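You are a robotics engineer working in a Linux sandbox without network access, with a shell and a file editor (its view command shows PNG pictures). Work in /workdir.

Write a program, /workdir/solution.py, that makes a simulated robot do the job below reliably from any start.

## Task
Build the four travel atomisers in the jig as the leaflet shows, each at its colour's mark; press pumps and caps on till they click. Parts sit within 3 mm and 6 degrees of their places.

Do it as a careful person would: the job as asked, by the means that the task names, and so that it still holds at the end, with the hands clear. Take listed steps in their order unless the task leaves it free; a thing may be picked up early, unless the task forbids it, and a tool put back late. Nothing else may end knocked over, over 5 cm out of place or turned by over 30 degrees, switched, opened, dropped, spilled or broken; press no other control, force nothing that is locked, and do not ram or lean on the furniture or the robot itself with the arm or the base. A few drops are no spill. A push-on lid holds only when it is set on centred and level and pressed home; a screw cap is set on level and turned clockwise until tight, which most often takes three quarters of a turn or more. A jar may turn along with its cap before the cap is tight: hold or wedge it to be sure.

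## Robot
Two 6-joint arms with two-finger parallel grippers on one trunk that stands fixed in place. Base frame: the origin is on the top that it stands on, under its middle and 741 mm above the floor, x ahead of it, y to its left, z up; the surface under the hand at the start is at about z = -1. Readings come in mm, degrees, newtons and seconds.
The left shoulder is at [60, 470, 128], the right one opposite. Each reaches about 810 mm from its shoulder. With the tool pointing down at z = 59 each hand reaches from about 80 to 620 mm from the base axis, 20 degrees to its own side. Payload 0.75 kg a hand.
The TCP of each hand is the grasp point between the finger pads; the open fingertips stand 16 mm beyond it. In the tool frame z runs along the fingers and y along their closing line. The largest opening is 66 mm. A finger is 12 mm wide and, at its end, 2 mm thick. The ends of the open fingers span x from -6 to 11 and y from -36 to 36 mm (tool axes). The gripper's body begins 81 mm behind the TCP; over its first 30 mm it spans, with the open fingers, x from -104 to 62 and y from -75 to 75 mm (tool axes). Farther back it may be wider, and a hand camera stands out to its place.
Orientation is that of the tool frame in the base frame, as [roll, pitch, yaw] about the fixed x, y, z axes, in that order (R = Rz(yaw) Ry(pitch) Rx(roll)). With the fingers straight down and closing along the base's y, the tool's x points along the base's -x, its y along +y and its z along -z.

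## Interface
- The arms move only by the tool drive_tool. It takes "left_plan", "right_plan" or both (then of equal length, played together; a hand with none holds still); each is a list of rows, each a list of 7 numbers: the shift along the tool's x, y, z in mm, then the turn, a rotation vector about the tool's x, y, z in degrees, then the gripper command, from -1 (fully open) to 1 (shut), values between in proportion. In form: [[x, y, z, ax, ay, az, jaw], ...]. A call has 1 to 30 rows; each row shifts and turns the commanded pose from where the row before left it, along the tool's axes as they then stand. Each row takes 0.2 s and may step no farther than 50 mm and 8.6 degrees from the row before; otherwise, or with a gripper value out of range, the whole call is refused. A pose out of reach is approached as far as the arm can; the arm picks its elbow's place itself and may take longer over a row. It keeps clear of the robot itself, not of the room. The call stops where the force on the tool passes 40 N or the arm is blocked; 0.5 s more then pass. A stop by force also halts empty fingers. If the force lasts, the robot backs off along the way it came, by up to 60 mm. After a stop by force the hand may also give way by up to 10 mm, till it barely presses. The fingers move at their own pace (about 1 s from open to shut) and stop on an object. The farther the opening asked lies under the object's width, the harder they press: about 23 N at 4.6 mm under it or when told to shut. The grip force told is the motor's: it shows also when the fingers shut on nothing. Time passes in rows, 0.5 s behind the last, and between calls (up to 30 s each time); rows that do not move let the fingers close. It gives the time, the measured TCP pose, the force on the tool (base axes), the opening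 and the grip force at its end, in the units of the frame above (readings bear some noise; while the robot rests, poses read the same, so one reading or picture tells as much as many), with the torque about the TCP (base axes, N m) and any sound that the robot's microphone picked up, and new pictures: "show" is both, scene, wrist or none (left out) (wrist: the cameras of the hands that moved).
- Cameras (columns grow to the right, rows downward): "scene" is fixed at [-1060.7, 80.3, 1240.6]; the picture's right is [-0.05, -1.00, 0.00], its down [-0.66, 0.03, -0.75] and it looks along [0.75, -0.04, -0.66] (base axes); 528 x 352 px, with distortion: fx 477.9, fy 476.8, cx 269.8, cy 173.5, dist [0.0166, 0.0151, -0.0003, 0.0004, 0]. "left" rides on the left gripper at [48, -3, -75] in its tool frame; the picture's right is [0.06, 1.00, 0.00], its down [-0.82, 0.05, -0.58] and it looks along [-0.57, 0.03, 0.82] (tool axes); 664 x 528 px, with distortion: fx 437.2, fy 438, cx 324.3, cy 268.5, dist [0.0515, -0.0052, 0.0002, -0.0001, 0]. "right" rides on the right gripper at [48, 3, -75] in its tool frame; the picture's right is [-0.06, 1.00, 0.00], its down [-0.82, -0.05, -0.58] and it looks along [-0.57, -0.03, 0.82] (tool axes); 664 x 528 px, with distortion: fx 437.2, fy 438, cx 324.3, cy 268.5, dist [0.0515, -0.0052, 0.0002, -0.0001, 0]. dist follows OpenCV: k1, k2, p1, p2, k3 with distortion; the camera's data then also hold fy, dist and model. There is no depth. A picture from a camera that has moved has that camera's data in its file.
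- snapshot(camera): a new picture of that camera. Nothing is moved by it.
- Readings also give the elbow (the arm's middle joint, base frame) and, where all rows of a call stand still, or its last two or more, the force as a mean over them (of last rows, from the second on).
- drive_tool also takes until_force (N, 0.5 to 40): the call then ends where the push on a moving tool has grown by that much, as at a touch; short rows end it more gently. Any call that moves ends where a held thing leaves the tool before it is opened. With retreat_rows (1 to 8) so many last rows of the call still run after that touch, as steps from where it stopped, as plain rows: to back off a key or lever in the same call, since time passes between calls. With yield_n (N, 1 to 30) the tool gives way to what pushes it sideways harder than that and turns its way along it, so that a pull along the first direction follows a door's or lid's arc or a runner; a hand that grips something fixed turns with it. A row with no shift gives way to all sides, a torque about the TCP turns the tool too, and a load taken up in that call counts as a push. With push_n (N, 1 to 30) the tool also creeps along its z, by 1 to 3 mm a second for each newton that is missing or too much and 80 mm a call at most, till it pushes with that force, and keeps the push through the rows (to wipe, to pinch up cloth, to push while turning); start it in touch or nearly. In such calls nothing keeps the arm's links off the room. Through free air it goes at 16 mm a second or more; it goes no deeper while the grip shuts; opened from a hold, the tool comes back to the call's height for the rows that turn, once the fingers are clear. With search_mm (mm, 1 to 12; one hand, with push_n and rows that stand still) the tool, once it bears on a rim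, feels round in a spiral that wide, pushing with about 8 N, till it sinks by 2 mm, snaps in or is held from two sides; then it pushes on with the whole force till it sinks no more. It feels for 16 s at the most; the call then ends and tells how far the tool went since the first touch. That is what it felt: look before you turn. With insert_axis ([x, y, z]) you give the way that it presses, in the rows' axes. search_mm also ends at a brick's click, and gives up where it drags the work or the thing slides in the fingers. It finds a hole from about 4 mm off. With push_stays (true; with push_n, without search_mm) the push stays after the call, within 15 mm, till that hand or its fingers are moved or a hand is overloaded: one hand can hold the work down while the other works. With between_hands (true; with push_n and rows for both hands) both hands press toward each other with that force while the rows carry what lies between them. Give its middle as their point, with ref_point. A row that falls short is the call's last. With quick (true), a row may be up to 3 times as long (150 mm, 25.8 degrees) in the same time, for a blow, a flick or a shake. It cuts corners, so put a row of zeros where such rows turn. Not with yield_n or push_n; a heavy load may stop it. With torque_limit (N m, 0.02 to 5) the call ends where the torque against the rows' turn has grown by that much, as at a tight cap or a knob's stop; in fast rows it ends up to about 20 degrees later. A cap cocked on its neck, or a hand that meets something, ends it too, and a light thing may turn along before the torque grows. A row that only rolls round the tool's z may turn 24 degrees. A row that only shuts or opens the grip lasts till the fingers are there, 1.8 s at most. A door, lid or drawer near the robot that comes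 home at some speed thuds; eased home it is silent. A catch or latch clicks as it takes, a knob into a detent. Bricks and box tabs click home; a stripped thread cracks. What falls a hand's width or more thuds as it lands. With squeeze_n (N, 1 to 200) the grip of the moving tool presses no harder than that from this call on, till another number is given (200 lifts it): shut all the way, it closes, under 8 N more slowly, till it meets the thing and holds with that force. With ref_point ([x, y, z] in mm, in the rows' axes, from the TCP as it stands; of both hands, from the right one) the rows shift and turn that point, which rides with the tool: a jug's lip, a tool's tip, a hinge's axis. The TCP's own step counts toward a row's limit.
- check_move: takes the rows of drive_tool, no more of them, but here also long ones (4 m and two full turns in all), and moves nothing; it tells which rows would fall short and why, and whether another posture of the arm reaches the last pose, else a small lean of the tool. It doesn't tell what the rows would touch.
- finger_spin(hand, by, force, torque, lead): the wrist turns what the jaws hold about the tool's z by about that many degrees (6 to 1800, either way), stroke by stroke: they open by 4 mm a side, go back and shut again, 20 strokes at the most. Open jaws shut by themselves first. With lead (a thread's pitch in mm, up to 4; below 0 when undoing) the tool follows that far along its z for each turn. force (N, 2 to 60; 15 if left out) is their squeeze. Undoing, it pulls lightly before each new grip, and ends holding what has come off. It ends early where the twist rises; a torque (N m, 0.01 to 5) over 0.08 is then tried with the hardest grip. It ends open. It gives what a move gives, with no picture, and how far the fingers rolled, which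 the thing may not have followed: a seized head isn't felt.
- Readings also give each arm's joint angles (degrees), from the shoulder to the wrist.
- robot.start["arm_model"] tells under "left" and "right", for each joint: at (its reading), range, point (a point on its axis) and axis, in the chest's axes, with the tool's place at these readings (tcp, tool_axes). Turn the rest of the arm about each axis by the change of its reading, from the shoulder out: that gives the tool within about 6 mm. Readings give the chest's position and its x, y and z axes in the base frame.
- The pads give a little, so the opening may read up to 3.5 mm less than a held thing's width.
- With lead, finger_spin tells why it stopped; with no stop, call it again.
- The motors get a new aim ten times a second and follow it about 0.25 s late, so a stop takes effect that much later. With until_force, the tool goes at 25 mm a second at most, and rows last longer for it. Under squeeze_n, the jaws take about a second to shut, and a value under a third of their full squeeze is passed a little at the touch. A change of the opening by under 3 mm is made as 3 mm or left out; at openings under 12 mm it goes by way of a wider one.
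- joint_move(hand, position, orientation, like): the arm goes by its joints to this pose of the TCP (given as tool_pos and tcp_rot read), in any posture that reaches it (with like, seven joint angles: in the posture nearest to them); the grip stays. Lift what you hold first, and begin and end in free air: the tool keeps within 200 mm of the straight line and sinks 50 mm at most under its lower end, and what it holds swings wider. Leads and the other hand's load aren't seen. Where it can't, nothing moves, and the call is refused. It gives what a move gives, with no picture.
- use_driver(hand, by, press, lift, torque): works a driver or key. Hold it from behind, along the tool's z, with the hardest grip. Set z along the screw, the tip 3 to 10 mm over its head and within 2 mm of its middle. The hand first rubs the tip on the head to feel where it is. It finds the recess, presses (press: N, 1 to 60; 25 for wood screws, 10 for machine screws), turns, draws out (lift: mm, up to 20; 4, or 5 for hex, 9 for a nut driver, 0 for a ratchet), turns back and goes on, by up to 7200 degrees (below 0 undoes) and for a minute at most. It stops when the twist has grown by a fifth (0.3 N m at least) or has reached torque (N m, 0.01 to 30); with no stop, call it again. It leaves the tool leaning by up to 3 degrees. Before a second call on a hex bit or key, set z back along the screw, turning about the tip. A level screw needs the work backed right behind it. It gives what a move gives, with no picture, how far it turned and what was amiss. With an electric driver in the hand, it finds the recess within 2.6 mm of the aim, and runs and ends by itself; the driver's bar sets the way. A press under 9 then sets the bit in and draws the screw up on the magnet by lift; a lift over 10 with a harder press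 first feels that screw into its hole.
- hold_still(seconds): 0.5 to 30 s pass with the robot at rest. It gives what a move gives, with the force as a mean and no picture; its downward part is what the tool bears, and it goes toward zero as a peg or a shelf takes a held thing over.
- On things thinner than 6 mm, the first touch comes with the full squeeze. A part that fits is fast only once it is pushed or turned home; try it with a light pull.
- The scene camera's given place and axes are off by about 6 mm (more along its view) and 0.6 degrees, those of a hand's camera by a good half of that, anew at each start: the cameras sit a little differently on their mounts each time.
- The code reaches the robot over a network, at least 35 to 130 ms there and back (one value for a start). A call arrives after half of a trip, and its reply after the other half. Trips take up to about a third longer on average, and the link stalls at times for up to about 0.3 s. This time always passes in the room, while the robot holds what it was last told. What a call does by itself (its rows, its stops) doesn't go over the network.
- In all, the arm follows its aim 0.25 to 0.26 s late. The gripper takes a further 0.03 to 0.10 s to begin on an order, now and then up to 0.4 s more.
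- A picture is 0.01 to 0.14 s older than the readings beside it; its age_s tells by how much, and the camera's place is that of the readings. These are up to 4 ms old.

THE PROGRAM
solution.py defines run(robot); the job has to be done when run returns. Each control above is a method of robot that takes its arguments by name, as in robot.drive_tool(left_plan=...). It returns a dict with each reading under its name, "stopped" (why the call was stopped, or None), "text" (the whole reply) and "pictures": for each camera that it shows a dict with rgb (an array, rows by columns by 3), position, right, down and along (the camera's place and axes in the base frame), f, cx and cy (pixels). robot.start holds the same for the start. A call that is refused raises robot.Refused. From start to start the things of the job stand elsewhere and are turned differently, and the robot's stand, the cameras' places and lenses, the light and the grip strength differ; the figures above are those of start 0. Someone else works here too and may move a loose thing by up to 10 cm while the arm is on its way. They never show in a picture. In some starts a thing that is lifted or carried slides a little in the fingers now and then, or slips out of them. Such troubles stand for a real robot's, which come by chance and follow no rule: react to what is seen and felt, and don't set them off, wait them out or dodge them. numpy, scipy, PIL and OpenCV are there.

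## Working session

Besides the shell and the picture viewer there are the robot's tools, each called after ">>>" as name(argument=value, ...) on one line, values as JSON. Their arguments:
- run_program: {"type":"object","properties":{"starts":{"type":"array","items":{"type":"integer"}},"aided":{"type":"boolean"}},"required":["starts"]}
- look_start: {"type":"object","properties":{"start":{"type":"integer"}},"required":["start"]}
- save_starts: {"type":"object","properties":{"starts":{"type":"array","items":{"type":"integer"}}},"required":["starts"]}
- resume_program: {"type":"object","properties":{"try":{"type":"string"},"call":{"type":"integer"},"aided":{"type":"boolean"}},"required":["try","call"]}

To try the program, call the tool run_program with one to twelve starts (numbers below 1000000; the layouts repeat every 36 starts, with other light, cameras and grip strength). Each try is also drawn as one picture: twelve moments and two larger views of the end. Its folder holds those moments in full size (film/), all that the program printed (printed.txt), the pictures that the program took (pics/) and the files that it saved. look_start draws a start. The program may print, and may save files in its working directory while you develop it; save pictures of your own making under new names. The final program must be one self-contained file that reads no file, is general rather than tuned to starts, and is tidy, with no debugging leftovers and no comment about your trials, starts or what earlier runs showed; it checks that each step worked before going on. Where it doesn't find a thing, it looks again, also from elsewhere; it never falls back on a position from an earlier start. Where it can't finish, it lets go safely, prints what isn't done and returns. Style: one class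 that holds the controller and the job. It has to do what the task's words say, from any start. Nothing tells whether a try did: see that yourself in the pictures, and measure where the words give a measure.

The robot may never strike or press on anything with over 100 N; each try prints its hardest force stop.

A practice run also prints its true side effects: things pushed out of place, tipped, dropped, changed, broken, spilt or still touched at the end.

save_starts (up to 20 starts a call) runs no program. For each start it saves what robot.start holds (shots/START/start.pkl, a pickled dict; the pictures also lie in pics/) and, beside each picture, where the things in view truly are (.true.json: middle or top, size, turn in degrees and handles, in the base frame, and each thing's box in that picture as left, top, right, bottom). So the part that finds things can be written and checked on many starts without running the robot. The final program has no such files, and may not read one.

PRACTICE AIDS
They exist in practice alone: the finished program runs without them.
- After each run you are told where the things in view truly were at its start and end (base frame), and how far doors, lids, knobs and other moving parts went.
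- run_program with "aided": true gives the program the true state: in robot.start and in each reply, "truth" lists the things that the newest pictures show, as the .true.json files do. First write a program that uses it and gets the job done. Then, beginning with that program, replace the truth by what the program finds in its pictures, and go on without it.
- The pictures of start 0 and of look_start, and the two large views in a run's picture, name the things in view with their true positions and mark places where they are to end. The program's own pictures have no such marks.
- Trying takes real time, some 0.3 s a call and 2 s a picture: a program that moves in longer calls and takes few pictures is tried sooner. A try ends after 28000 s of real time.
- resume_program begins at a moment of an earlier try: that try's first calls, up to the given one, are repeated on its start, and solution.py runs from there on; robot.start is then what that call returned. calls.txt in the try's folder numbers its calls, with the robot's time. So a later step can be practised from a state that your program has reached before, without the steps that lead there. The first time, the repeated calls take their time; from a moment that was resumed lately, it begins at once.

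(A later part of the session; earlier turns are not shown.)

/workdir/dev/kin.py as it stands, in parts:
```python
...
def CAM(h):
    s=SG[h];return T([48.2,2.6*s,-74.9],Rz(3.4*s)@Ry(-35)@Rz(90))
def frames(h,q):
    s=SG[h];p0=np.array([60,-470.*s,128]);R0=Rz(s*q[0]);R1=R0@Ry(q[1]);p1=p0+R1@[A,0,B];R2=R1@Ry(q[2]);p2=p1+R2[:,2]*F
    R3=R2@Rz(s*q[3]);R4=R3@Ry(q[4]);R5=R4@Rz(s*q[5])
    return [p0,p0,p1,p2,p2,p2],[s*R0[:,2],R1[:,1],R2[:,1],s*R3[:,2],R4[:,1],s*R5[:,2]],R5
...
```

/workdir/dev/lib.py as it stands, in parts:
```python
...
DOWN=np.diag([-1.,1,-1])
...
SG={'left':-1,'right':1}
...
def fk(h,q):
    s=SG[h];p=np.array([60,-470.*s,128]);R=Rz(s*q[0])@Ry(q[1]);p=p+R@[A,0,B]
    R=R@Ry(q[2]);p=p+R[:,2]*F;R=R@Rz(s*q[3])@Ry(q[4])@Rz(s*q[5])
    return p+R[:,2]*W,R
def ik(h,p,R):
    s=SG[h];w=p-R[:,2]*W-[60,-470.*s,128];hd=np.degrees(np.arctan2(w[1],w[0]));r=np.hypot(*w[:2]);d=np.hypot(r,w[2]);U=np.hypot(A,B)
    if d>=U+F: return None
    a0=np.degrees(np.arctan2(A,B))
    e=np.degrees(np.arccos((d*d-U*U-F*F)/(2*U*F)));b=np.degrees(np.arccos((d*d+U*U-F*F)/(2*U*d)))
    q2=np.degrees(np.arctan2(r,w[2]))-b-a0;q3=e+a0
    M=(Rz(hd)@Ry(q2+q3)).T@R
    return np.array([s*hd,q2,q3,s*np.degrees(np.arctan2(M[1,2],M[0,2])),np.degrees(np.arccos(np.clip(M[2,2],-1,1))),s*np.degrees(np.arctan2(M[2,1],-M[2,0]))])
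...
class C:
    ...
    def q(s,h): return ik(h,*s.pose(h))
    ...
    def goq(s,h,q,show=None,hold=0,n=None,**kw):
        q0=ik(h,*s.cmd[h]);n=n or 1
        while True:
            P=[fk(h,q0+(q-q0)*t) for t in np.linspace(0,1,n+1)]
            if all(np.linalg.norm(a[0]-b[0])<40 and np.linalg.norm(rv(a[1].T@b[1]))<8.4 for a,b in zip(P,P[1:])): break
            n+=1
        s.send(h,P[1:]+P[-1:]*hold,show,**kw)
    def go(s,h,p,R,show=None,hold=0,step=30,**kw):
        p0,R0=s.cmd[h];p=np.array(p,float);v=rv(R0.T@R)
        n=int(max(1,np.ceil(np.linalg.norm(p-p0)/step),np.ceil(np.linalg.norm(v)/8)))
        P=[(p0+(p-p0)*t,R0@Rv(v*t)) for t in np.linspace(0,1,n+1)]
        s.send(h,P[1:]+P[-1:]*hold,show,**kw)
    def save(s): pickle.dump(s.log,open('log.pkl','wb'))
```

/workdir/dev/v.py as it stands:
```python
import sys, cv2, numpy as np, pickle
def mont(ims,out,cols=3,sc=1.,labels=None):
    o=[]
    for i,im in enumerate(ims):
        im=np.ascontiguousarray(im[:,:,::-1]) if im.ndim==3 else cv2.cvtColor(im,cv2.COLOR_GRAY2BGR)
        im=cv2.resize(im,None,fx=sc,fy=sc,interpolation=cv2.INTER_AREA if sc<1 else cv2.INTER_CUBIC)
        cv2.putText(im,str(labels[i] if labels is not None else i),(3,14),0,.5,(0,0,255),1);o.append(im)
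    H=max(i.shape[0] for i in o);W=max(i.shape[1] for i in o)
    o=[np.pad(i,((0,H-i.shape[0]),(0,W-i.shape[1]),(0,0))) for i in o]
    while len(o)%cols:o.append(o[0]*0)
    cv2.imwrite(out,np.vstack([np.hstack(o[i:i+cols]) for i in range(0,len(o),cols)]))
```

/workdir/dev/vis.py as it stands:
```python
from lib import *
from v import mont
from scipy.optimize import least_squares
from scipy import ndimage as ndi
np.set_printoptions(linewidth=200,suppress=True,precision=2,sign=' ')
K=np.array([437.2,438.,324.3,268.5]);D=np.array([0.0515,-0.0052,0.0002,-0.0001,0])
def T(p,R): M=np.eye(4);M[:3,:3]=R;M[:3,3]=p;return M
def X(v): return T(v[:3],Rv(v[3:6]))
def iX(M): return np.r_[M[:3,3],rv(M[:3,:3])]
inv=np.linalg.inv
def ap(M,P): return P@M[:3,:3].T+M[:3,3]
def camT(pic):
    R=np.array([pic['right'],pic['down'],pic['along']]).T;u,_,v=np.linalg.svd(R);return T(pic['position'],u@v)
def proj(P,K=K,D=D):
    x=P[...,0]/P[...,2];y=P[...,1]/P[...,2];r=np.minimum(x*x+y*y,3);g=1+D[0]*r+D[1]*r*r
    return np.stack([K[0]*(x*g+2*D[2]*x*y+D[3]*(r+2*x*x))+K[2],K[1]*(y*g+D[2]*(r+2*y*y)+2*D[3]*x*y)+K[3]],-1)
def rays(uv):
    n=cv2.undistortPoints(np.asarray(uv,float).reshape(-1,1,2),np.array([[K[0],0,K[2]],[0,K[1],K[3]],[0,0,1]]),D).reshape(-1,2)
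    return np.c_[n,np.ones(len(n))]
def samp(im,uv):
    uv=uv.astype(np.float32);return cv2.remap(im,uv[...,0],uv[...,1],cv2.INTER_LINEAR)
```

>>> run_program(starts=[1,2,3,4,5,7,8,9,10,11,16,20])

```text
start 1: the program ran to its end; ended at 54 s after 18 calls; force stops 0; side effects: none; picture: runs/006_start1/film.png
truly, at the start (base frame, mm): glass vial middle [313.0, 274.0, 36.0], turned -82.0 degrees; gold shell middle [446.0, -130.0, 25.0], turned 146.0 degrees; glass vial middle [320.0, 227.0, 36.0], turned -82.0 degrees; teal shell middle [441.0, 144.0, 25.0], turned 67.0 degrees; glass vial middle [327.0, 179.0, 36.0], turned -82.0 degrees; purple shell middle [118.0, -2.0, 25.0], turned 96.0 degrees; glass vial middle [334.0, 132.0, 36.0], turned -82.0 degrees; spray pump middle [358.0, -234.0, 41.0], turned -89.0 degrees; pink cap middle [476.0, -266.0, 9.0], turned -129.0 degrees; spray pump middle [358.0, -282.0, 41.0], turned -89.0 degrees; gold cap middle [367.0, -490.0, 9.0], turned -49.0 degrees; spray pump middle [359.0, -330.0, 41.0], turned -89.0 degrees; teal cap middle [277.0, -328.0, 9.0], turned -72.0 degrees; spray pump middle [360.0, -378.0, 41.0], turned -89.0 degrees; purple cap middle [158.0, -162.0, 9.0], turned 172.0 degrees; vial holder middle [324.0, 203.0, 10.0], turned -82.0 degrees
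truly, at the end (base frame, mm): pink shell middle [148.0, 370.0, 25.0], turned 151.0 degrees; glass vial middle [313.0, 274.0, 36.0], turned -82.0 degrees; gold shell middle [446.0, -130.0, 25.0], turned 146.0 degrees; glass vial middle [320.0, 227.0, 36.0], turned -82.0 degrees; teal shell middle [441.0, 144.0, 25.0], turned 67.0 degrees; glass vial middle [327.0, 179.0, 36.0], turned -82.0 degrees; purple shell middle [118.0, -2.0, 25.0], turned 96.0 degrees; glass vial middle [334.0, 132.0, 36.0], turned -82.0 degrees; spray pump middle [358.0, -234.0, 41.0], turned -89.0 degrees; pink cap middle [476.0, -266.0, 9.0], turned -129.0 degrees; spray pump middle [358.0, -282.0, 41.0], turned -89.0 degrees; spray pump middle [359.0, -330.0, 41.0], turned -89.0 degrees; teal cap middle [277.0, -328.0, 9.0], turned -72.0 degrees; purple cap middle [158.0, -162.0, 9.0], turned 172.0 degrees; pump holder middle [359.0, -306.0, 26.0], turned -89.0 degrees; vial holder middle [324.0, 203.0, 10.0], turned -82.0 degrees

start 2: the program ran to its end; ended at 54 s after 18 calls; force stops 0; side effects: none; picture: runs/006_start2/film.png
truly, at the start (base frame, mm): pink shell middle [171.0, 359.0, 28.0], turned 7.0 degrees; glass vial middle [236.0, 349.0, 39.0], turned -79.0 degrees; gold shell middle [91.0, 194.0, 28.0], turned 154.0 degrees; glass vial middle [245.0, 302.0, 39.0], turned -79.0 degrees; teal shell middle [117.0, 331.0, 28.0], turned 6.0 degrees; glass vial middle [254.0, 255.0, 39.0], turned -79.0 degrees; purple shell middle [94.0, 105.0, 28.0], turned 179.0 degrees; glass vial middle [263.0, 208.0, 39.0], turned -79.0 degrees; spray pump middle [329.0, -140.0, 44.0], turned -67.0 degrees; pink cap middle [2.0, -236.0, 12.0], turned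 -65.0 degrees; spray pump middle [348.0, -184.0, 44.0], turned -67.0 degrees; gold cap middle [163.0, -275.0, 12.0], turned -168.0 degrees; spray pump middle [367.0, -228.0, 44.0], turned -67.0 degrees; teal cap middle [169.0, -175.0, 12.0], turned -105.0 degrees; spray pump middle [386.0, -272.0, 44.0], turned -67.0 degrees; purple cap middle [332.0, -56.0, 12.0], turned 79.0 degrees
truly, at the end (base frame, mm): pink shell middle [171.0, 359.0, 28.0], turned 7.0 degrees; glass vial middle [236.0, 349.0, 39.0], turned -79.0 degrees; gold shell middle [91.0, 194.0, 28.0], turned 154.0 degrees; glass vial middle [245.0, 302.0, 39.0], turned -79.0 degrees; teal shell middle [117.0, 331.0, 28.0], turned 6.0 degrees; glass vial middle [254.0, 255.0, 39.0], turned -79.0 degrees; purple shell middle [94.0, 105.0, 28.0], turned 179.0 degrees; glass vial middle [263.0, 208.0, 39.0], turned -79.0 degrees; spray pump middle [329.0, -140.0, 44.0], turned -67.0 degrees; pink cap middle [2.0, -236.0, 12.0], turned -65.0 degrees; spray pump middle [348.0, -184.0, 44.0], turned -67.0 degrees; gold cap middle [163.0, -275.0, 12.0], turned -168.0 degrees; spray pump middle [367.0, -228.0, 44.0], turned -67.0 degrees; teal cap middle [169.0, -175.0, 12.0], turned -105.0 degrees; spray pump middle [386.0, -272.0, 44.0], turned -67.0 degrees; purple cap middle [332.0, -56.0, 12.0], turned 79.0 degrees

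start 3: the program ran to its end; ended at 54 s after 18 calls; force stops 0; side effects: none; picture: runs/006_start3/film.png
truly, at the start (base frame, mm): pink shell middle [204.0, 130.0, 24.0], turned 119.0 degrees; glass vial middle [332.0, 345.0, 35.0], turned -128.0 degrees; gold shell middle [294.0, -68.0, 24.0], turned -66.0 degrees; glass vial middle [303.0, 307.0, 35.0], turned -128.0 degrees; teal shell middle [355.0, -36.0, 24.0], turned -122.0 degrees; glass vial middle [274.0, 269.0, 35.0], turned -128.0 degrees; purple shell middle [441.0, 413.0, 24.0], turned -102.0 degrees; glass vial middle [244.0, 231.0, 35.0], turned -128.0 degrees; spray pump middle [296.0, -157.0, 40.0], turned -98.0 degrees; pink cap middle [188.0, -13.0, 8.0], turned -2.0 degrees; spray pump middle [289.0, -204.0, 40.0], turned -98.0 degrees; gold cap middle [71.0, -144.0, 8.0], turned 17.0 degrees; spray pump middle [283.0, -252.0, 40.0], turned -98.0 degrees; teal cap middle [168.0, 68.0, 8.0], turned -68.0 degrees; spray pump middle [276.0, -300.0, 40.0], turned -98.0 degrees; purple cap middle [123.0, -271.0, 8.0], turned -4.0 degrees
truly, at the end (base frame, mm): pink shell middle [204.0, 130.0, 24.0], turned 119.0 degrees; glass vial middle [332.0, 345.0, 35.0], turned -128.0 degrees; gold shell middle [294.0, -68.0, 24.0], turned -66.0 degrees; glass vial middle [303.0, 307.0, 35.0], turned -128.0 degrees; teal shell middle [355.0, -36.0, 24.0], turned -122.0 degrees; glass vial middle [274.0, 269.0, 35.0], turned -128.0 degrees; purple shell middle [441.0, 413.0, 24.0], turned -102.0 degrees; glass vial middle [244.0, 231.0, 35.0], turned -128.0 degrees; spray pump middle [296.0, -157.0, 40.0], turned -98.0 degrees; pink cap middle [188.0, -13.0, 8.0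], turned -2.0 degrees; spray pump middle [289.0, -204.0, 40.0], turned -98.0 degrees; gold cap middle [71.0, -144.0, 8.0], turned 17.0 degrees; spray pump middle [283.0, -252.0, 40.0], turned -98.0 degrees; teal cap middle [168.0, 68.0, 8.0], turned -68.0 degrees; spray pump middle [276.0, -300.0, 40.0], turned -98.0 degrees; purple cap middle [123.0, -271.0, 8.0], turned -4.0 degrees

start 4: the program ran to its end; ended at 56 s after 18 calls; force stops 0; side effects: none; picture: runs/006_start4/film.png
truly, at the start (base frame, mm): pink shell middle [337.0, 134.0, 26.0], turned 163.0 degrees; glass vial middle [408.0, 260.0, 37.0], turned -75.0 degrees; gold shell middle [347.0, -95.0, 26.0], turned 42.0 degrees; glass vial middle [420.0, 214.0, 37.0], turned -75.0 degrees; teal shell middle [114.0, 322.0, 26.0], turned -159.0 degrees; glass vial middle [432.0, 168.0, 37.0], turned -75.0 degrees; purple shell middle [428.0, 5.0, 26.0], turned 95.0 degrees; glass vial middle [445.0, 121.0, 37.0], turned -75.0 degrees; spray pump middle [448.0, -207.0, 42.0], turned -84.0 degrees; pink cap middle [333.0, -190.0, 10.0], turned 131.0 degrees; spray pump middle [453.0, -254.0, 42.0], turned -84.0 degrees; gold cap middle [306.0, -341.0, 10.0], turned -60.0 degrees; spray pump middle [458.0, -302.0, 42.0], turned -84.0 degrees; teal cap middle [367.0, 26.0, 10.0], turned -55.0 degrees; spray pump middle [463.0, -350.0, 42.0], turned -84.0 degrees; purple cap middle [209.0, -429.0, 10.0], turned 83.0 degrees
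truly, at the end (base frame, mm): pink shell middle [337.0, 134.0, 26.0], turned 163.0 degrees; glass vial middle [408.0, 260.0, 37.0], turned -75.0 degrees; gold shell middle [347.0, -95.0, 26.0], turned 42.0 degrees; glass vial middle [420.0, 214.0, 37.0], turned -75.0 degrees; teal shell middle [114.0, 322.0, 26.0], turned -159.0 degrees; glass vial middle [432.0, 168.0, 37.0], turned -75.0 degrees; purple shell middle [428.0, 5.0, 26.0], turned 95.0 degrees; glass vial middle [445.0, 121.0, 37.0], turned -75.0 degrees; spray pump middle [448.0, -207.0, 42.0], turned -84.0 degrees; pink cap middle [333.0, -190.0, 10.0], turned 131.0 degrees; spray pump middle [453.0, -254.0, 42.0], turned -84.0 degrees; gold cap middle [306.0, -341.0, 10.0], turned -60.0 degrees; spray pump middle [458.0, -302.0, 42.0], turned -84.0 degrees; teal cap middle [367.0, 26.0, 10.0], turned -55.0 degrees; spray pump middle [463.0, -350.0, 42.0], turned -84.0 degrees; purple cap middle [209.0, -429.0, 10.0], turned 83.0 degrees

start 5: the program ran to its end; ended at 54 s after 18 calls; force stops 0; side effects: none; picture: runs/006_start5/film.png
truly, at the start (base frame, mm): pink shell middle [265.0, 428.0, 25.0], turned -78.0 degrees; glass vial middle [296.0, 229.0, 36.0], turned -81.0 degrees; gold shell middle [490.0, 172.0, 25.0], turned -63.0 degrees; glass vial middle [304.0, 182.0, 36.0], turned -81.0 degrees; teal shell middle [385.0, 14.0, 25.0], turned -172.0 degrees; glass vial middle [311.0, 135.0, 36.0], turned -81.0 degrees; purple shell middle [332.0, -24.0, 25.0], turned 58.0 degrees; glass vial middle [319.0, 87.0, 36.0], turned -81.0 degrees; spray pump middle [337.0, -303.0, 41.0], turned -98.0 degrees; pink cap middle [187.0, -357.0, 9.0], turned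 0.0 degrees; spray pump middle [330.0, -351.0, 41.0], turned -98.0 degrees; gold cap middle [370.0, -191.0, 9.0], turned -66.0 degrees; spray pump middle [323.0, -398.0, 41.0], turned -98.0 degrees; teal cap middle [526.0, -457.0, 9.0], turned 16.0 degrees; spray pump middle [316.0, -446.0, 41.0], turned -98.0 degrees; purple cap middle [200.0, -253.0, 9.0], turned 69.0 degrees
truly, at the end (base frame, mm): pink shell middle [265.0, 428.0, 25.0], turned -78.0 degrees; glass vial middle [296.0, 229.0, 36.0], turned -81.0 degrees; gold shell middle [490.0, 172.0, 25.0], turned -63.0 degrees; glass vial middle [304.0, 182.0, 36.0], turned -81.0 degrees; teal shell middle [385.0, 14.0, 25.0], turned -172.0 degrees; glass vial middle [311.0, 135.0, 36.0], turned -81.0 degrees; purple shell middle [332.0, -24.0, 25.0], turned 58.0 degrees; glass vial middle [319.0, 87.0, 36.0], turned -81.0 degrees; spray pump middle [337.0, -303.0, 41.0], turned -98.0 degrees; pink cap middle [187.0, -357.0, 9.0], turned 0.0 degrees; spray pump middle [330.0, -351.0, 41.0], turned -98.0 degrees; gold cap middle [370.0, -191.0, 9.0], turned -66.0 degrees; spray pump middle [323.0, -398.0, 41.0], turned -98.0 degrees; teal cap middle [526.0, -457.0, 9.0], turned 16.0 degrees; spray pump middle [316.0, -446.0, 41.0], turned -98.0 degrees; purple cap middle [200.0, -253.0, 9.0], turned 69.0 degrees

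start 7: the program ran to its end; ended at 54 s after 18 calls; force stops 0; side effects: none; picture: runs/006_start7/film.png
truly, at the start (base frame, mm): pink shell middle [241.0, 436.0, 24.0], turned 148.0 degrees; glass vial middle [246.0, 352.0, 35.0], turned -88.0 degrees; gold shell middle [361.0, -9.0, 24.0], turned 69.0 degrees; glass vial middle [247.0, 304.0, 35.0], turned -88.0 degrees; teal shell middle [77.0, 208.0, 24.0], turned 37.0 degrees; glass vial middle [249.0, 256.0, 35.0], turned -88.0 degrees; purple shell middle [335.0, 390.0, 24.0], turned 23.0 degrees; glass vial middle [250.0, 208.0, 35.0], turned -88.0 degrees; spray pump middle [376.0, -75.0, 40.0], turned -106.0 degrees; pink cap middle [162.0, -6.0, 8.0], turned 152.0 degrees; spray pump middle [362.0, -121.0, 40.0], turned -106.0 degrees; gold cap middle [405.0, -273.0, 8.0], turned 118.0 degrees; spray pump middle [349.0, -167.0, 40.0], turned -106.0 degrees; teal cap middle [368.0, 157.0, 8.0], turned -139.0 degrees; spray pump middle [336.0, -213.0, 40.0], turned -106.0 degrees; purple cap middle [178.0, -343.0, 8.0], turned 132.0 degrees
truly, at the end (base frame, mm): pink shell middle [241.0, 436.0, 24.0], turned 148.0 degrees; glass vial middle [246.0, 352.0, 35.0], turned -88.0 degrees; gold shell middle [361.0, -9.0, 24.0], turned 69.0 degrees; glass vial middle [247.0, 304.0, 35.0], turned -88.0 degrees; teal shell middle [77.0, 208.0, 24.0], turned 37.0 degrees; glass vial middle [249.0, 256.0, 35.0], turned -88.0 degrees; purple shell middle [335.0, 390.0, 24.0], turned 23.0 degrees; glass vial middle [250.0, 208.0, 35.0], turned -88.0 degrees; spray pump middle [376.0, -75.0, 40.0], turned -106.0 degrees; pink cap middle [162.0, -6.0, 8.0], turned 152.0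 degrees; spray pump middle [362.0, -121.0, 40.0], turned -106.0 degrees; gold cap middle [405.0, -273.0, 8.0], turned 118.0 degrees; spray pump middle [349.0, -167.0, 40.0], turned -106.0 degrees; teal cap middle [368.0, 157.0, 8.0], turned -139.0 degrees; spray pump middle [336.0, -213.0, 40.0], turned -106.0 degrees; purple cap middle [178.0, -343.0, 8.0], turned 132.0 degrees

start 8: the program ran to its end; ended at 54 s after 18 calls; force stops 0; side effects: none; picture: runs/006_start8/film.png
truly, at the start (base frame, mm): pink shell middle [367.0, 402.0, 25.0], turned -60.0 degrees; glass vial middle [262.0, 299.0, 36.0], turned -58.0 degrees; gold shell middle [173.0, -41.0, 25.0], turned 62.0 degrees; glass vial middle [287.0, 258.0, 36.0], turned -58.0 degrees; teal shell middle [426.0, 193.0, 25.0], turned -11.0 degrees; glass vial middle [312.0, 217.0, 36.0], turned -58.0 degrees; purple shell middle [351.0, -132.0, 25.0], turned -169.0 degrees; glass vial middle [337.0, 177.0, 36.0], turned -58.0 degrees; spray pump middle [379.0, -240.0, 41.0], turned -84.0 degrees; pink cap middle [451.0, -150.0, 9.0], turned 117.0 degrees; spray pump middle [384.0, -288.0, 41.0], turned -84.0 degrees; gold cap middle [509.0, -416.0, 9.0], turned -21.0 degrees; spray pump middle [390.0, -335.0, 41.0], turned -84.0 degrees; teal cap middle [248.0, -457.0, 9.0], turned 52.0 degrees; purple cap middle [221.0, 9.0, 9.0], turned -156.0 degrees; vial holder middle [299.0, 238.0, 10.0], turned -58.0 degrees
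truly, at the end (base frame, mm): glass vial middle [262.0, 299.0, 36.0], turned -58.0 degrees; gold shell middle [173.0, -41.0, 25.0], turned 62.0 degrees; glass vial middle [287.0, 258.0, 36.0], turned -58.0 degrees; teal shell middle [426.0, 193.0, 25.0], turned -11.0 degrees; glass vial middle [312.0, 217.0, 36.0], turned -58.0 degrees; purple shell middle [351.0, -132.0, 25.0], turned -169.0 degrees; glass vial middle [337.0, 177.0, 36.0], turned -58.0 degrees; spray pump middle [379.0, -240.0, 41.0], turned -84.0 degrees; pink cap middle [451.0, -150.0, 9.0], turned 117.0 degrees; spray pump middle [384.0, -288.0, 41.0], turned -84.0 degrees; gold cap middle [509.0, -416.0, 9.0], turned -21.0 degrees; spray pump middle [390.0, -335.0, 41.0], turned -84.0 degrees; teal cap middle [248.0, -457.0, 9.0], turned 52.0 degrees; purple cap middle [221.0, 9.0, 9.0], turned -156.0 degrees; pump holder middle [387.0, -312.0, 26.0], turned -84.0 degrees; vial holder middle [299.0, 238.0, 10.0], turned -58.0 degrees

start 9: the program ran to its end; ended at 54 s after 18 calls; force stops 0; side effects: none; picture: runs/006_start9/film.png
truly, at the start (base frame, mm): pink shell middle [135.0, 247.0, 19.0], turned -96.0 degrees; glass vial middle [325.0, 320.0, 30.0], turned -108.0 degrees; glass vial middle [310.0, 275.0, 30.0], turned -108.0 degrees; teal shell middle [393.0, 119.0, 19.0], turned 167.0 degrees; glass vial middle [295.0, 229.0, 30.0], turned -108.0 degrees; purple shell middle [315.0, 3.0, 19.0], turned 89.0 degrees; glass vial middle [280.0, 184.0, 30.0], turned -108.0 degrees; pink cap middle [168.0, -207.0, 3.0], turned 178.0 degrees; gold cap middle [248.0, -446.0, 3.0], turned 81.0 degrees; teal cap middle [75.0, -323.0, 3.0], turned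 64.0 degrees; purple cap middle [303.0, -118.0, 3.0], turned -43.0 degrees; leaflet middle [475.0, -201.0, 123.0], turned -111.0 degrees; pump holder middle [217.0, -290.0, 20.0], turned -104.0 degrees; vial holder middle [302.0, 252.0, 4.0], turned -108.0 degrees
truly, at the end (base frame, mm): pink shell middle [135.0, 247.0, 19.0], turned -96.0 degrees; glass vial middle [325.0, 320.0, 30.0], turned -108.0 degrees; gold shell middle [125.0, -109.0, 19.0], turned 74.0 degrees; glass vial middle [310.0, 275.0, 30.0], turned -108.0 degrees; teal shell middle [393.0, 119.0, 19.0], turned 167.0 degrees; glass vial middle [295.0, 229.0, 30.0], turned -108.0 degrees; purple shell middle [315.0, 3.0, 19.0], turned 89.0 degrees; glass vial middle [280.0, 184.0, 30.0], turned -108.0 degrees; spray pump middle [234.0, -220.0, 35.0], turned -104.0 degrees; pink cap middle [168.0, -207.0, 3.0], turned 178.0 degrees; spray pump middle [222.0, -267.0, 35.0], turned -104.0 degrees; gold cap middle [248.0, -446.0, 3.0], turned 81.0 degrees; spray pump middle [211.0, -314.0, 35.0], turned -104.0 degrees; teal cap middle [75.0, -323.0, 3.0], turned 64.0 degrees; spray pump middle [199.0, -360.0, 35.0], turned -104.0 degrees; purple cap middle [303.0, -118.0, 3.0], turned -43.0 degrees

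start 10: the program ran to its end; ended at 55 s after 18 calls; force stops 0; side effects: none; picture: runs/006_start10/film.png
truly, at the start (base frame, mm): pink shell middle [46.0, 121.0, 26.0], turned -90.0 degrees; glass vial middle [223.0, 434.0, 37.0], turned -78.0 degrees; gold shell middle [50.0, 64.0, 26.0], turned 13.0 degrees; glass vial middle [233.0, 387.0, 37.0], turned -78.0 degrees; teal shell middle [126.0, 180.0, 26.0], turned -72.0 degrees; glass vial middle [243.0, 340.0, 37.0], turned -78.0 degrees; purple shell middle [324.0, 138.0, 26.0], turned -153.0 degrees; glass vial middle [253.0, 293.0, 37.0], turned -78.0 degrees; spray pump middle [196.0, -70.0, 42.0], turned -78.0 degrees; pink cap middle [296.0, 75.0, 10.0], turned -5.0 degrees; gold cap middle [116.0, 9.0, 10.0], turned 32.0 degrees; teal cap middle [90.0, 227.0, 10.0], turned 129.0 degrees; spray pump middle [227.0, -211.0, 42.0], turned -78.0 degrees; purple cap middle [122.0, -173.0, 10.0], turned 177.0 degrees; pump holder middle [211.0, -140.0, 27.0], turned -78.0 degrees; leaflet middle [498.0, 220.0, 130.0], turned -61.0 degrees
truly, at the end (base frame, mm): pink shell middle [46.0, 121.0, 26.0], turned -90.0 degrees; glass vial middle [223.0, 434.0, 37.0], turned -78.0 degrees; gold shell middle [50.0, 64.0, 26.0], turned 13.0 degrees; glass vial middle [233.0, 387.0, 37.0], turned -78.0 degrees; teal shell middle [126.0, 180.0, 26.0], turned -72.0 degrees; glass vial middle [243.0, 340.0, 37.0], turned -78.0 degrees; purple shell middle [324.0, 138.0, 26.0], turned -153.0 degrees; glass vial middle [253.0, 293.0, 37.0], turned -78.0 degrees; spray pump middle [196.0, -70.0, 42.0], turned -78.0 degrees; pink cap middle [296.0, 75.0, 10.0], turned -5.0 degrees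; spray pump middle [206.0, -117.0, 42.0], turned -78.0 degrees; gold cap middle [116.0, 9.0, 10.0], turned 32.0 degrees; spray pump middle [216.0, -164.0, 42.0], turned -78.0 degrees; teal cap middle [90.0, 227.0, 10.0], turned 129.0 degrees; spray pump middle [227.0, -211.0, 42.0], turned -78.0 degrees; purple cap middle [122.0, -173.0, 10.0], turned 177.0 degrees

start 11: the program ran to its end; ended at 54 s after 18 calls; force stops 0; side effects: none; picture: runs/006_start11/film.png
truly, at the start (base frame, mm): pink shell middle [351.0, 121.0, 19.0], turned -83.0 degrees; glass vial middle [229.0, 452.0, 30.0], turned -83.0 degrees; gold shell middle [314.0, 217.0, 19.0], turned -3.0 degrees; glass vial middle [235.0, 404.0, 30.0], turned -83.0 degrees; teal shell middle [397.0, 155.0, 19.0], turned 126.0 degrees; glass vial middle [240.0, 356.0, 30.0], turned -83.0 degrees; purple shell middle [198.0, 69.0, 19.0], turned 107.0 degrees; glass vial middle [246.0, 309.0, 30.0], turned -83.0 degrees; spray pump middle [340.0, -39.0, 35.0], turned -85.0 degrees; pink cap middle [452.0, -139.0, 3.0], turned 113.0 degrees; spray pump middle [344.0, -86.0, 35.0], turned -85.0 degrees; gold cap middle [39.0, 123.0, 3.0], turned -161.0 degrees; spray pump middle [348.0, -134.0, 35.0], turned -85.0 degrees; teal cap middle [245.0, -157.0, 3.0], turned 6.0 degrees; spray pump middle [352.0, -182.0, 35.0], turned -85.0 degrees; purple cap middle [397.0, -306.0, 3.0], turned -146.0 degrees
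truly, at the end (base frame, mm): pink shell middle [351.0, 121.0, 19.0], turned -83.0 degrees; glass vial middle [229.0, 452.0, 30.0], turned -83.0 degrees; gold shell middle [314.0, 217.0, 19.0], turned -3.0 degrees; glass vial middle [235.0, 404.0, 30.0], turned -83.0 degrees; teal shell middle [397.0, 155.0, 19.0], turned 126.0 degrees; glass vial middle [240.0, 356.0, 30.0], turned -83.0 degrees; purple shell middle [198.0, 69.0, 19.0], turned 107.0 degrees; glass vial middle [246.0, 309.0, 30.0], turned -83.0 degrees; spray pump middle [340.0, -39.0, 35.0], turned -85.0 degrees; pink cap middle [452.0, -139.0, 3.0], turned 113.0 degrees; spray pump middle [344.0, -86.0, 35.0], turned -85.0 degrees; gold cap middle [39.0, 123.0, 3.0], turned -161.0 degrees; spray pump middle [348.0, -134.0, 35.0], turned -85.0 degrees; teal cap middle [245.0, -157.0, 3.0], turned 6.0 degrees; spray pump middle [352.0, -182.0, 35.0], turned -85.0 degrees; purple cap middle [397.0, -306.0, 3.0], turned -146.0 degrees

start 16: the program ran to its end; ended at 54 s after 18 calls; force stops 0; side effects: none; picture: runs/006_start16/film.png
truly, at the start (base frame, mm): pink shell middle [98.0, 6.0, 25.0], turned 48.0 degrees; glass vial middle [246.0, 281.0, 36.0], turned -119.0 degrees; gold shell middle [394.0, 343.0, 25.0], turned -21.0 degrees; glass vial middle [224.0, 239.0, 36.0], turned -119.0 degrees; teal shell middle [157.0, 385.0, 25.0], turned -62.0 degrees; glass vial middle [201.0, 197.0, 36.0], turned -119.0 degrees; purple shell middle [268.0, -106.0, 25.0], turned 6.0 degrees; glass vial middle [178.0, 155.0, 36.0], turned -119.0 degrees; spray pump middle [266.0, -265.0, 41.0], turned -87.0 degrees; pink cap middle [151.0, -304.0, 9.0], turned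 132.0 degrees; gold cap middle [296.0, -501.0, 9.0], turned 127.0 degrees; spray pump middle [270.0, -360.0, 41.0], turned -87.0 degrees; teal cap middle [104.0, 67.0, 9.0], turned -22.0 degrees; purple cap middle [65.0, -93.0, 9.0], turned -107.0 degrees; pump holder middle [269.0, -336.0, 26.0], turned -87.0 degrees; vial holder middle [212.0, 218.0, 10.0], turned -119.0 degrees
truly, at the end (base frame, mm): pink shell middle [98.0, 6.0, 25.0], turned 48.0 degrees; glass vial middle [246.0, 281.0, 36.0], turned -119.0 degrees; glass vial middle [224.0, 239.0, 36.0], turned -119.0 degrees; teal shell middle [157.0, 385.0, 25.0], turned -62.0 degrees; glass vial middle [201.0, 197.0, 36.0], turned -119.0 degrees; purple shell middle [268.0, -106.0, 25.0], turned 6.0 degrees; glass vial middle [178.0, 155.0, 36.0], turned -119.0 degrees; spray pump middle [266.0, -265.0, 41.0], turned -87.0 degrees; pink cap middle [151.0, -304.0, 9.0], turned 132.0 degrees; spray pump middle [268.0, -313.0, 41.0], turned -87.0 degrees; gold cap middle [296.0, -501.0, 9.0], turned 127.0 degrees; spray pump middle [270.0, -360.0, 41.0], turned -87.0 degrees; teal cap middle [104.0, 67.0, 9.0], turned -22.0 degrees; spray pump middle [273.0, -408.0, 41.0], turned -87.0 degrees; purple cap middle [65.0, -93.0, 9.0], turned -107.0 degrees; pump holder middle [269.0, -336.0, 26.0], turned -87.0 degrees

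start 20: the program ran to its end; ended at 53 s after 18 calls; force stops 0; side effects: none; picture: runs/006_start20/film.png
truly, at the start (base frame, mm): pink shell middle [351.0, 522.0, 24.0], turned -86.0 degrees; glass vial middle [306.0, 344.0, 35.0], turned -84.0 degrees; gold shell middle [198.0, 477.0, 24.0], turned -36.0 degrees; glass vial middle [311.0, 296.0, 35.0], turned -84.0 degrees; teal shell middle [51.0, 242.0, 24.0], turned -111.0 degrees; purple shell middle [417.0, 447.0, 24.0], turned 4.0 degrees; spray pump middle [298.0, -103.0, 40.0], turned -88.0 degrees; pink cap middle [368.0, -135.0, 8.0], turned -48.0 degrees; spray pump middle [300.0, -151.0, 40.0], turned -88.0 degrees; gold cap middle [157.0, 30.0, 8.0], turned 53.0 degrees; spray pump middle [302.0, -199.0, 40.0], turned -88.0 degrees; teal cap middle [339.0, 11.0, 8.0], turned 100.0 degrees; spray pump middle [304.0, -247.0, 40.0], turned -88.0 degrees; purple cap middle [101.0, -320.0, 8.0], turned -49.0 degrees; pump holder middle [301.0, -175.0, 25.0], turned -88.0 degrees; leaflet middle [496.0, 166.0, 127.0], turned -93.0 degrees
truly, at the end (base frame, mm): pink shell middle [351.0, 522.0, 24.0], turned -86.0 degrees; glass vial middle [306.0, 344.0, 35.0], turned -84.0 degrees; gold shell middle [198.0, 477.0, 24.0], turned -36.0 degrees; glass vial middle [311.0, 296.0, 35.0], turned -84.0 degrees; teal shell middle [51.0, 242.0, 24.0], turned -111.0 degrees; glass vial middle [315.0, 249.0, 35.0], turned -84.0 degrees; purple shell middle [417.0, 447.0, 24.0], turned 4.0 degrees; glass vial middle [320.0, 201.0, 35.0], turned -84.0 degrees; spray pump middle [298.0, -103.0, 40.0], turned -88.0 degrees; pink cap middle [368.0, -135.0, 8.0], turned -48.0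 degrees; spray pump middle [300.0, -151.0, 40.0], turned -88.0 degrees; gold cap middle [157.0, 30.0, 8.0], turned 53.0 degrees; spray pump middle [302.0, -199.0, 40.0], turned -88.0 degrees; teal cap middle [339.0, 11.0, 8.0], turned 100.0 degrees; spray pump middle [304.0, -247.0, 40.0], turned -88.0 degrees; purple cap middle [101.0, -320.0, 8.0], turned -49.0 degrees
```

```bash
cd /workdir; ls -l --time-style=full-iso runs/*/log.pkl
```

```text
-rw-r--r-- 1 agent agent  11134941 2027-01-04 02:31:58.428582215 +0000 runs/004_start0/log.pkl
-rw-r--r-- 1 agent agent 115736130 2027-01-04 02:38:18.216600371 +0000 runs/005_start0/log.pkl
-rw-r--r-- 1 agent agent  14770223 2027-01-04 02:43:18.412614723 +0000 runs/006_start1/log.pkl
-rw-r--r-- 1 agent agent  14770238 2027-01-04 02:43:29.468615251 +0000 runs/006_start10/log.pkl
-rw-r--r-- 1 agent agent  14771440 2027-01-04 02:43:15.324702159 +0000 runs/006_start11/log.pkl
-rw-r--r-- 1 agent agent  14770242 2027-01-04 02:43:05.388614100 +0000 runs/006_start16/log.pkl
-rw-r--r-- 1 agent agent  14770233 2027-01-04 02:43:05.008614082 +0000 runs/006_start2/log.pkl
-rw-r--r-- 1 agent agent  14770253 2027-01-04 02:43:27.380615151 +0000 runs/006_start20/log.pkl
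-rw-r--r-- 1 agent agent  14770265 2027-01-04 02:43:28.608615210 +0000 runs/006_start3/log.pkl
-rw-r--r-- 1 agent agent  14770238 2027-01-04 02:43:16.184614616 +0000 runs/006_start4/log.pkl
-rw-r--r-- 1 agent agent  14770237 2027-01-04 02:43:02.536613964 +0000 runs/006_start5/log.pkl
-rw-r--r-- 1 agent agent  14770242 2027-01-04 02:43:28.268871358 +0000 runs/006_start7/log.pkl
-rw-r--r-- 1 agent agent  14770170 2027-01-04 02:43:16.880614649 +0000 runs/006_start8/log.pkl
-rw-r--r-- 1 agent agent  14770206 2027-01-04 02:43:04.717347163 +0000 runs/006_start9/log.pkl
```

```bash
cd /workdir
cd dev; python3 -c "
from vis import *
o=[];lb=[]
for s in (1,2,3,4,5,7,8,9,10,11,16,20):
    P=[l['r']['pictures'][l['h']]['rgb'] for l in pickle.load(open(f'../runs/006_start{s}/log.pkl','rb')) if l['r'].get('pictures')]
    o+=[P[5],P[11]];lb+=[s,s]
mont(o,'a.png',6,.48,lb)
"
```

```text
(no output)
```

View /workdir/dev/a.png

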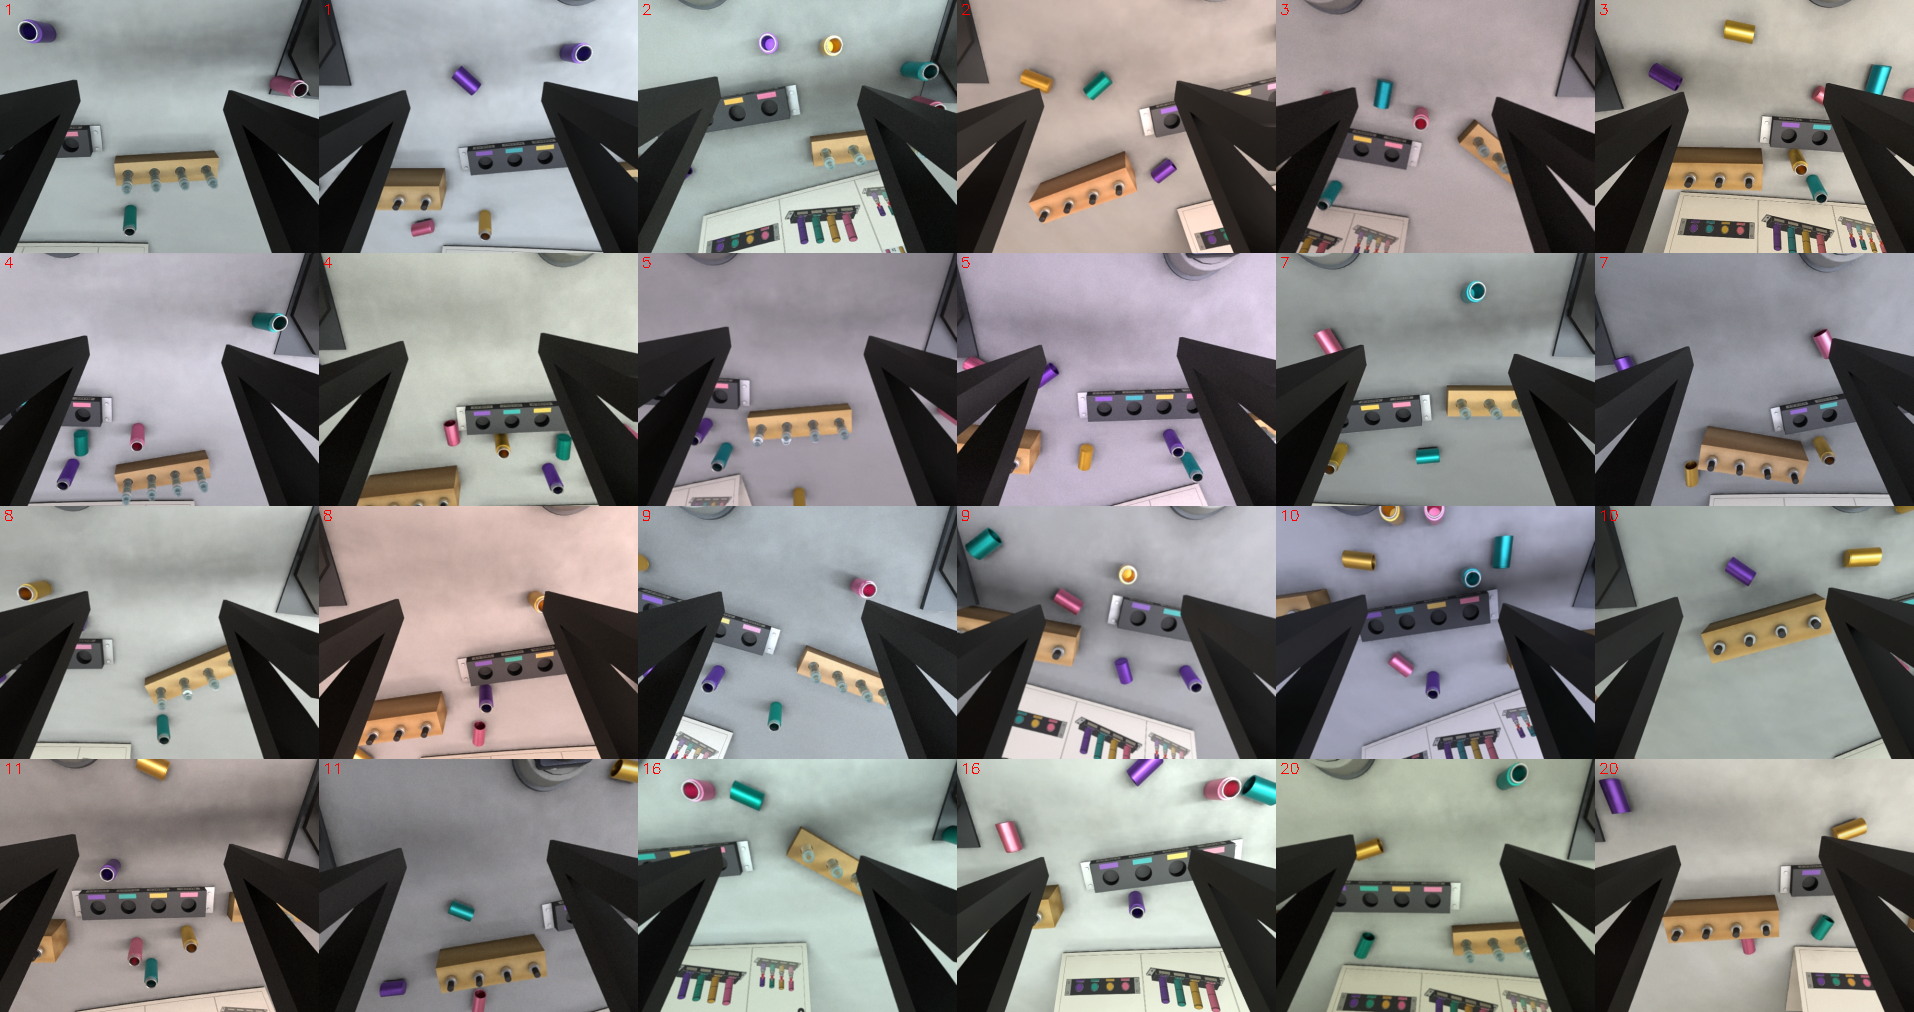

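```bash
cd /workdir/dev; cat > stiff.py <<'E'
from kin import *
import sys
for f in sys.argv[1:]:
  L=pickle.load(open(f'../runs/{f}/log.pkl','rb'))
  for h in SG:
    E=[];Tq=[]
    for l in L:
        if l['h']!=h: continue
        p,a,R=frames(h,l['q']);t=fk(h,l['q'])[0];Fo=np.array(l['r'][h+'_wrist_force']);To=np.array(l['r'][h+'_ft_torque'])
        Tq.append([a[j]@(np.cross((t-p[j])/1000,Fo)+To) for j in range(6)]);E.append(l['q']-l['qc'])
    E=np.array(E);Tq=np.array(Tq)
    c=np.array([np.polyfit(E[:,j],Tq[:,j],1) for j in range(6)])
    print(f,h,'k',c[:,0],'b',c[:,1],'res',(Tq-E*c[:,0]-c[:,1]).std(0),'sd',Tq.std(0))
M=[]
for s in range(36):
    d=pickle.load(open(f'../shots/{s}/start.pkl','rb'))
    M.append(np.r_[tuple(iX(inv(T(d[h+'_tool_pos'],Rot.from_euler('xyz',d[h+'_tcp_rot'],degrees=True).as_matrix()))@camT(d['pictures'][h])@inv(CAM(h))) for h in SG)])
print(np.mean(M,0),np.std(M,0))
print(np.array([np.r_[d['chest position'],d['arm_model']['left']['point'][1],d['arm_model']['right']['point'][1]] for d in (pickle.load(open(f'../shots/{s}/start.pkl','rb')) for s in range(36))]).std(0))
E
python3 stiff.py 005_start0 006_start1 006_start2 006_start3
cd ..; cat > solution.py <<'E'
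import sys; sys.path.insert(0,'/workdir/dev')
from lib import *
np.set_printoptions(linewidth=200,suppress=True,precision=2,floatmode='fixed',sign=' ')
def run(robot):
    c=C(robot);h='left'
    c.go('right',[300,-400,250],DOWN)
    c.r=robot.joint_move(hand=h,position=[260,50,170],orientation=[180,0,180]);c.cmd[h]=(np.array([260,50,170.]),DOWN)
    q0=ik(h,*c.cmd[h])
    def rep(t): print(t,'c',ik(h,*c.cmd[h])-q0,'q',c.q(h)-q0,'e',c.q(h)-ik(h,*c.cmd[h]),c.r[h+'_wrist_force'],c.r['time_s'])
    rep('jm')
    for t in (.5,1,4):
        c.r=robot.hold_still(seconds=t);rep('hold')
    for d in [3,2,1.5,1,.8,.6,.4,.2,0,None,None,.3,.6,.9,1.2,1.5,1.8,2.1,2.4,None,None]:
        if d is None: c.r=robot.hold_still(seconds=1);rep('hold')
        else: c.goq(h,q0+d*np.array([1,1,-1,1,1,1]));rep('step')
    c.save()
E
```

```text
005_start0 left k [ 0.48  0.48  6.98  0.17 -0.12  0.09] b [-0.15  0.54 -0.73  0.12  0.02 -0.04] res [ 0.5   1.7   2.85  0.27  2.47  0.03] sd [ 0.51  1.75  4.17  0.28  2.47  0.05]
005_start0 right k [ 0.72 -0.44  3.03  0.13  2.36  0.02] b [-0.23  0.96 -0.13  0.06 -0.16 -0.  ] res [ 0.8   1.96  4.39  0.22  3.68  0.04] sd [ 0.82  2.01  4.7   0.23  3.8   0.04]
006_start1 left k [ 0.02 -0.86  6.54  0.18 -1.93 -0.01] b [ 0.12  0.25 -0.66 -0.16  0.57  0.02] res [ 0.26  0.47  2.43  0.28  2.08  0.02] sd [ 0.26  0.75  3.94  0.29  2.11  0.02]
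006_start1 right k [ 0.46 -0.43  9.02  0.4   2.09  0.06] b [ 0.06  0.49 -1.98 -0.18  0.73  0.01] res [ 0.22  0.36  2.87  0.3   2.15  0.03] sd [ 0.28  0.47  3.83  0.32  2.24  0.04]
006_start2 left k [ 0.32 -1.01  7.48  0.44 -0.08  0.02] b [ 0.28  0.69  0.29 -0.21  0.81  0.01] res [ 0.3   0.6   2.77  0.28  2.63  0.03] sd [ 0.32  0.97  4.89  0.31  2.63  0.03]
006_start2 right k [ 0.3  -0.53  7.31  0.11 -0.08  0.  ] b [ 0.3   0.39 -1.97 -0.15  0.35  0.01] res [ 0.28  0.3   1.63  0.25  2.4   0.03] sd [ 0.31  0.57  4.23  0.26  2.4   0.03]
006_start3 left k [ 0.26 -1.16  8.57  0.18  2.72  0.04] b [ 0.23  0.68  0.11 -0.07  0.53  0.  ] res [ 0.29  0.53  2.97  0.3   2.65  0.03] sd [ 0.3   1.    5.01  0.31  2.73  0.03]
006_start3 right k [ 0.52 -0.91  8.61  0.1   8.31  0.02] b [ 0.3   0.31 -1.58 -0.15  2.25  0.02] res [ 0.36  0.34  1.63  0.3   2.4   0.04] sd [ 0.4   0.74  4.53  0.31  2.73  0.04]
[-0.04 -0.05  0.51 -0.01 -0.11 -0.02  0.15 -0.1  -0.35  0.01 -0.11  0.03] [ 0.36  0.17  0.5   0.06  0.05  0.06  0.21  0.2   0.31  0.06  0.04  0.06]
[ 0.08  0.12  0.11  0.    0.    0.    0.    0.    0.  ]
```

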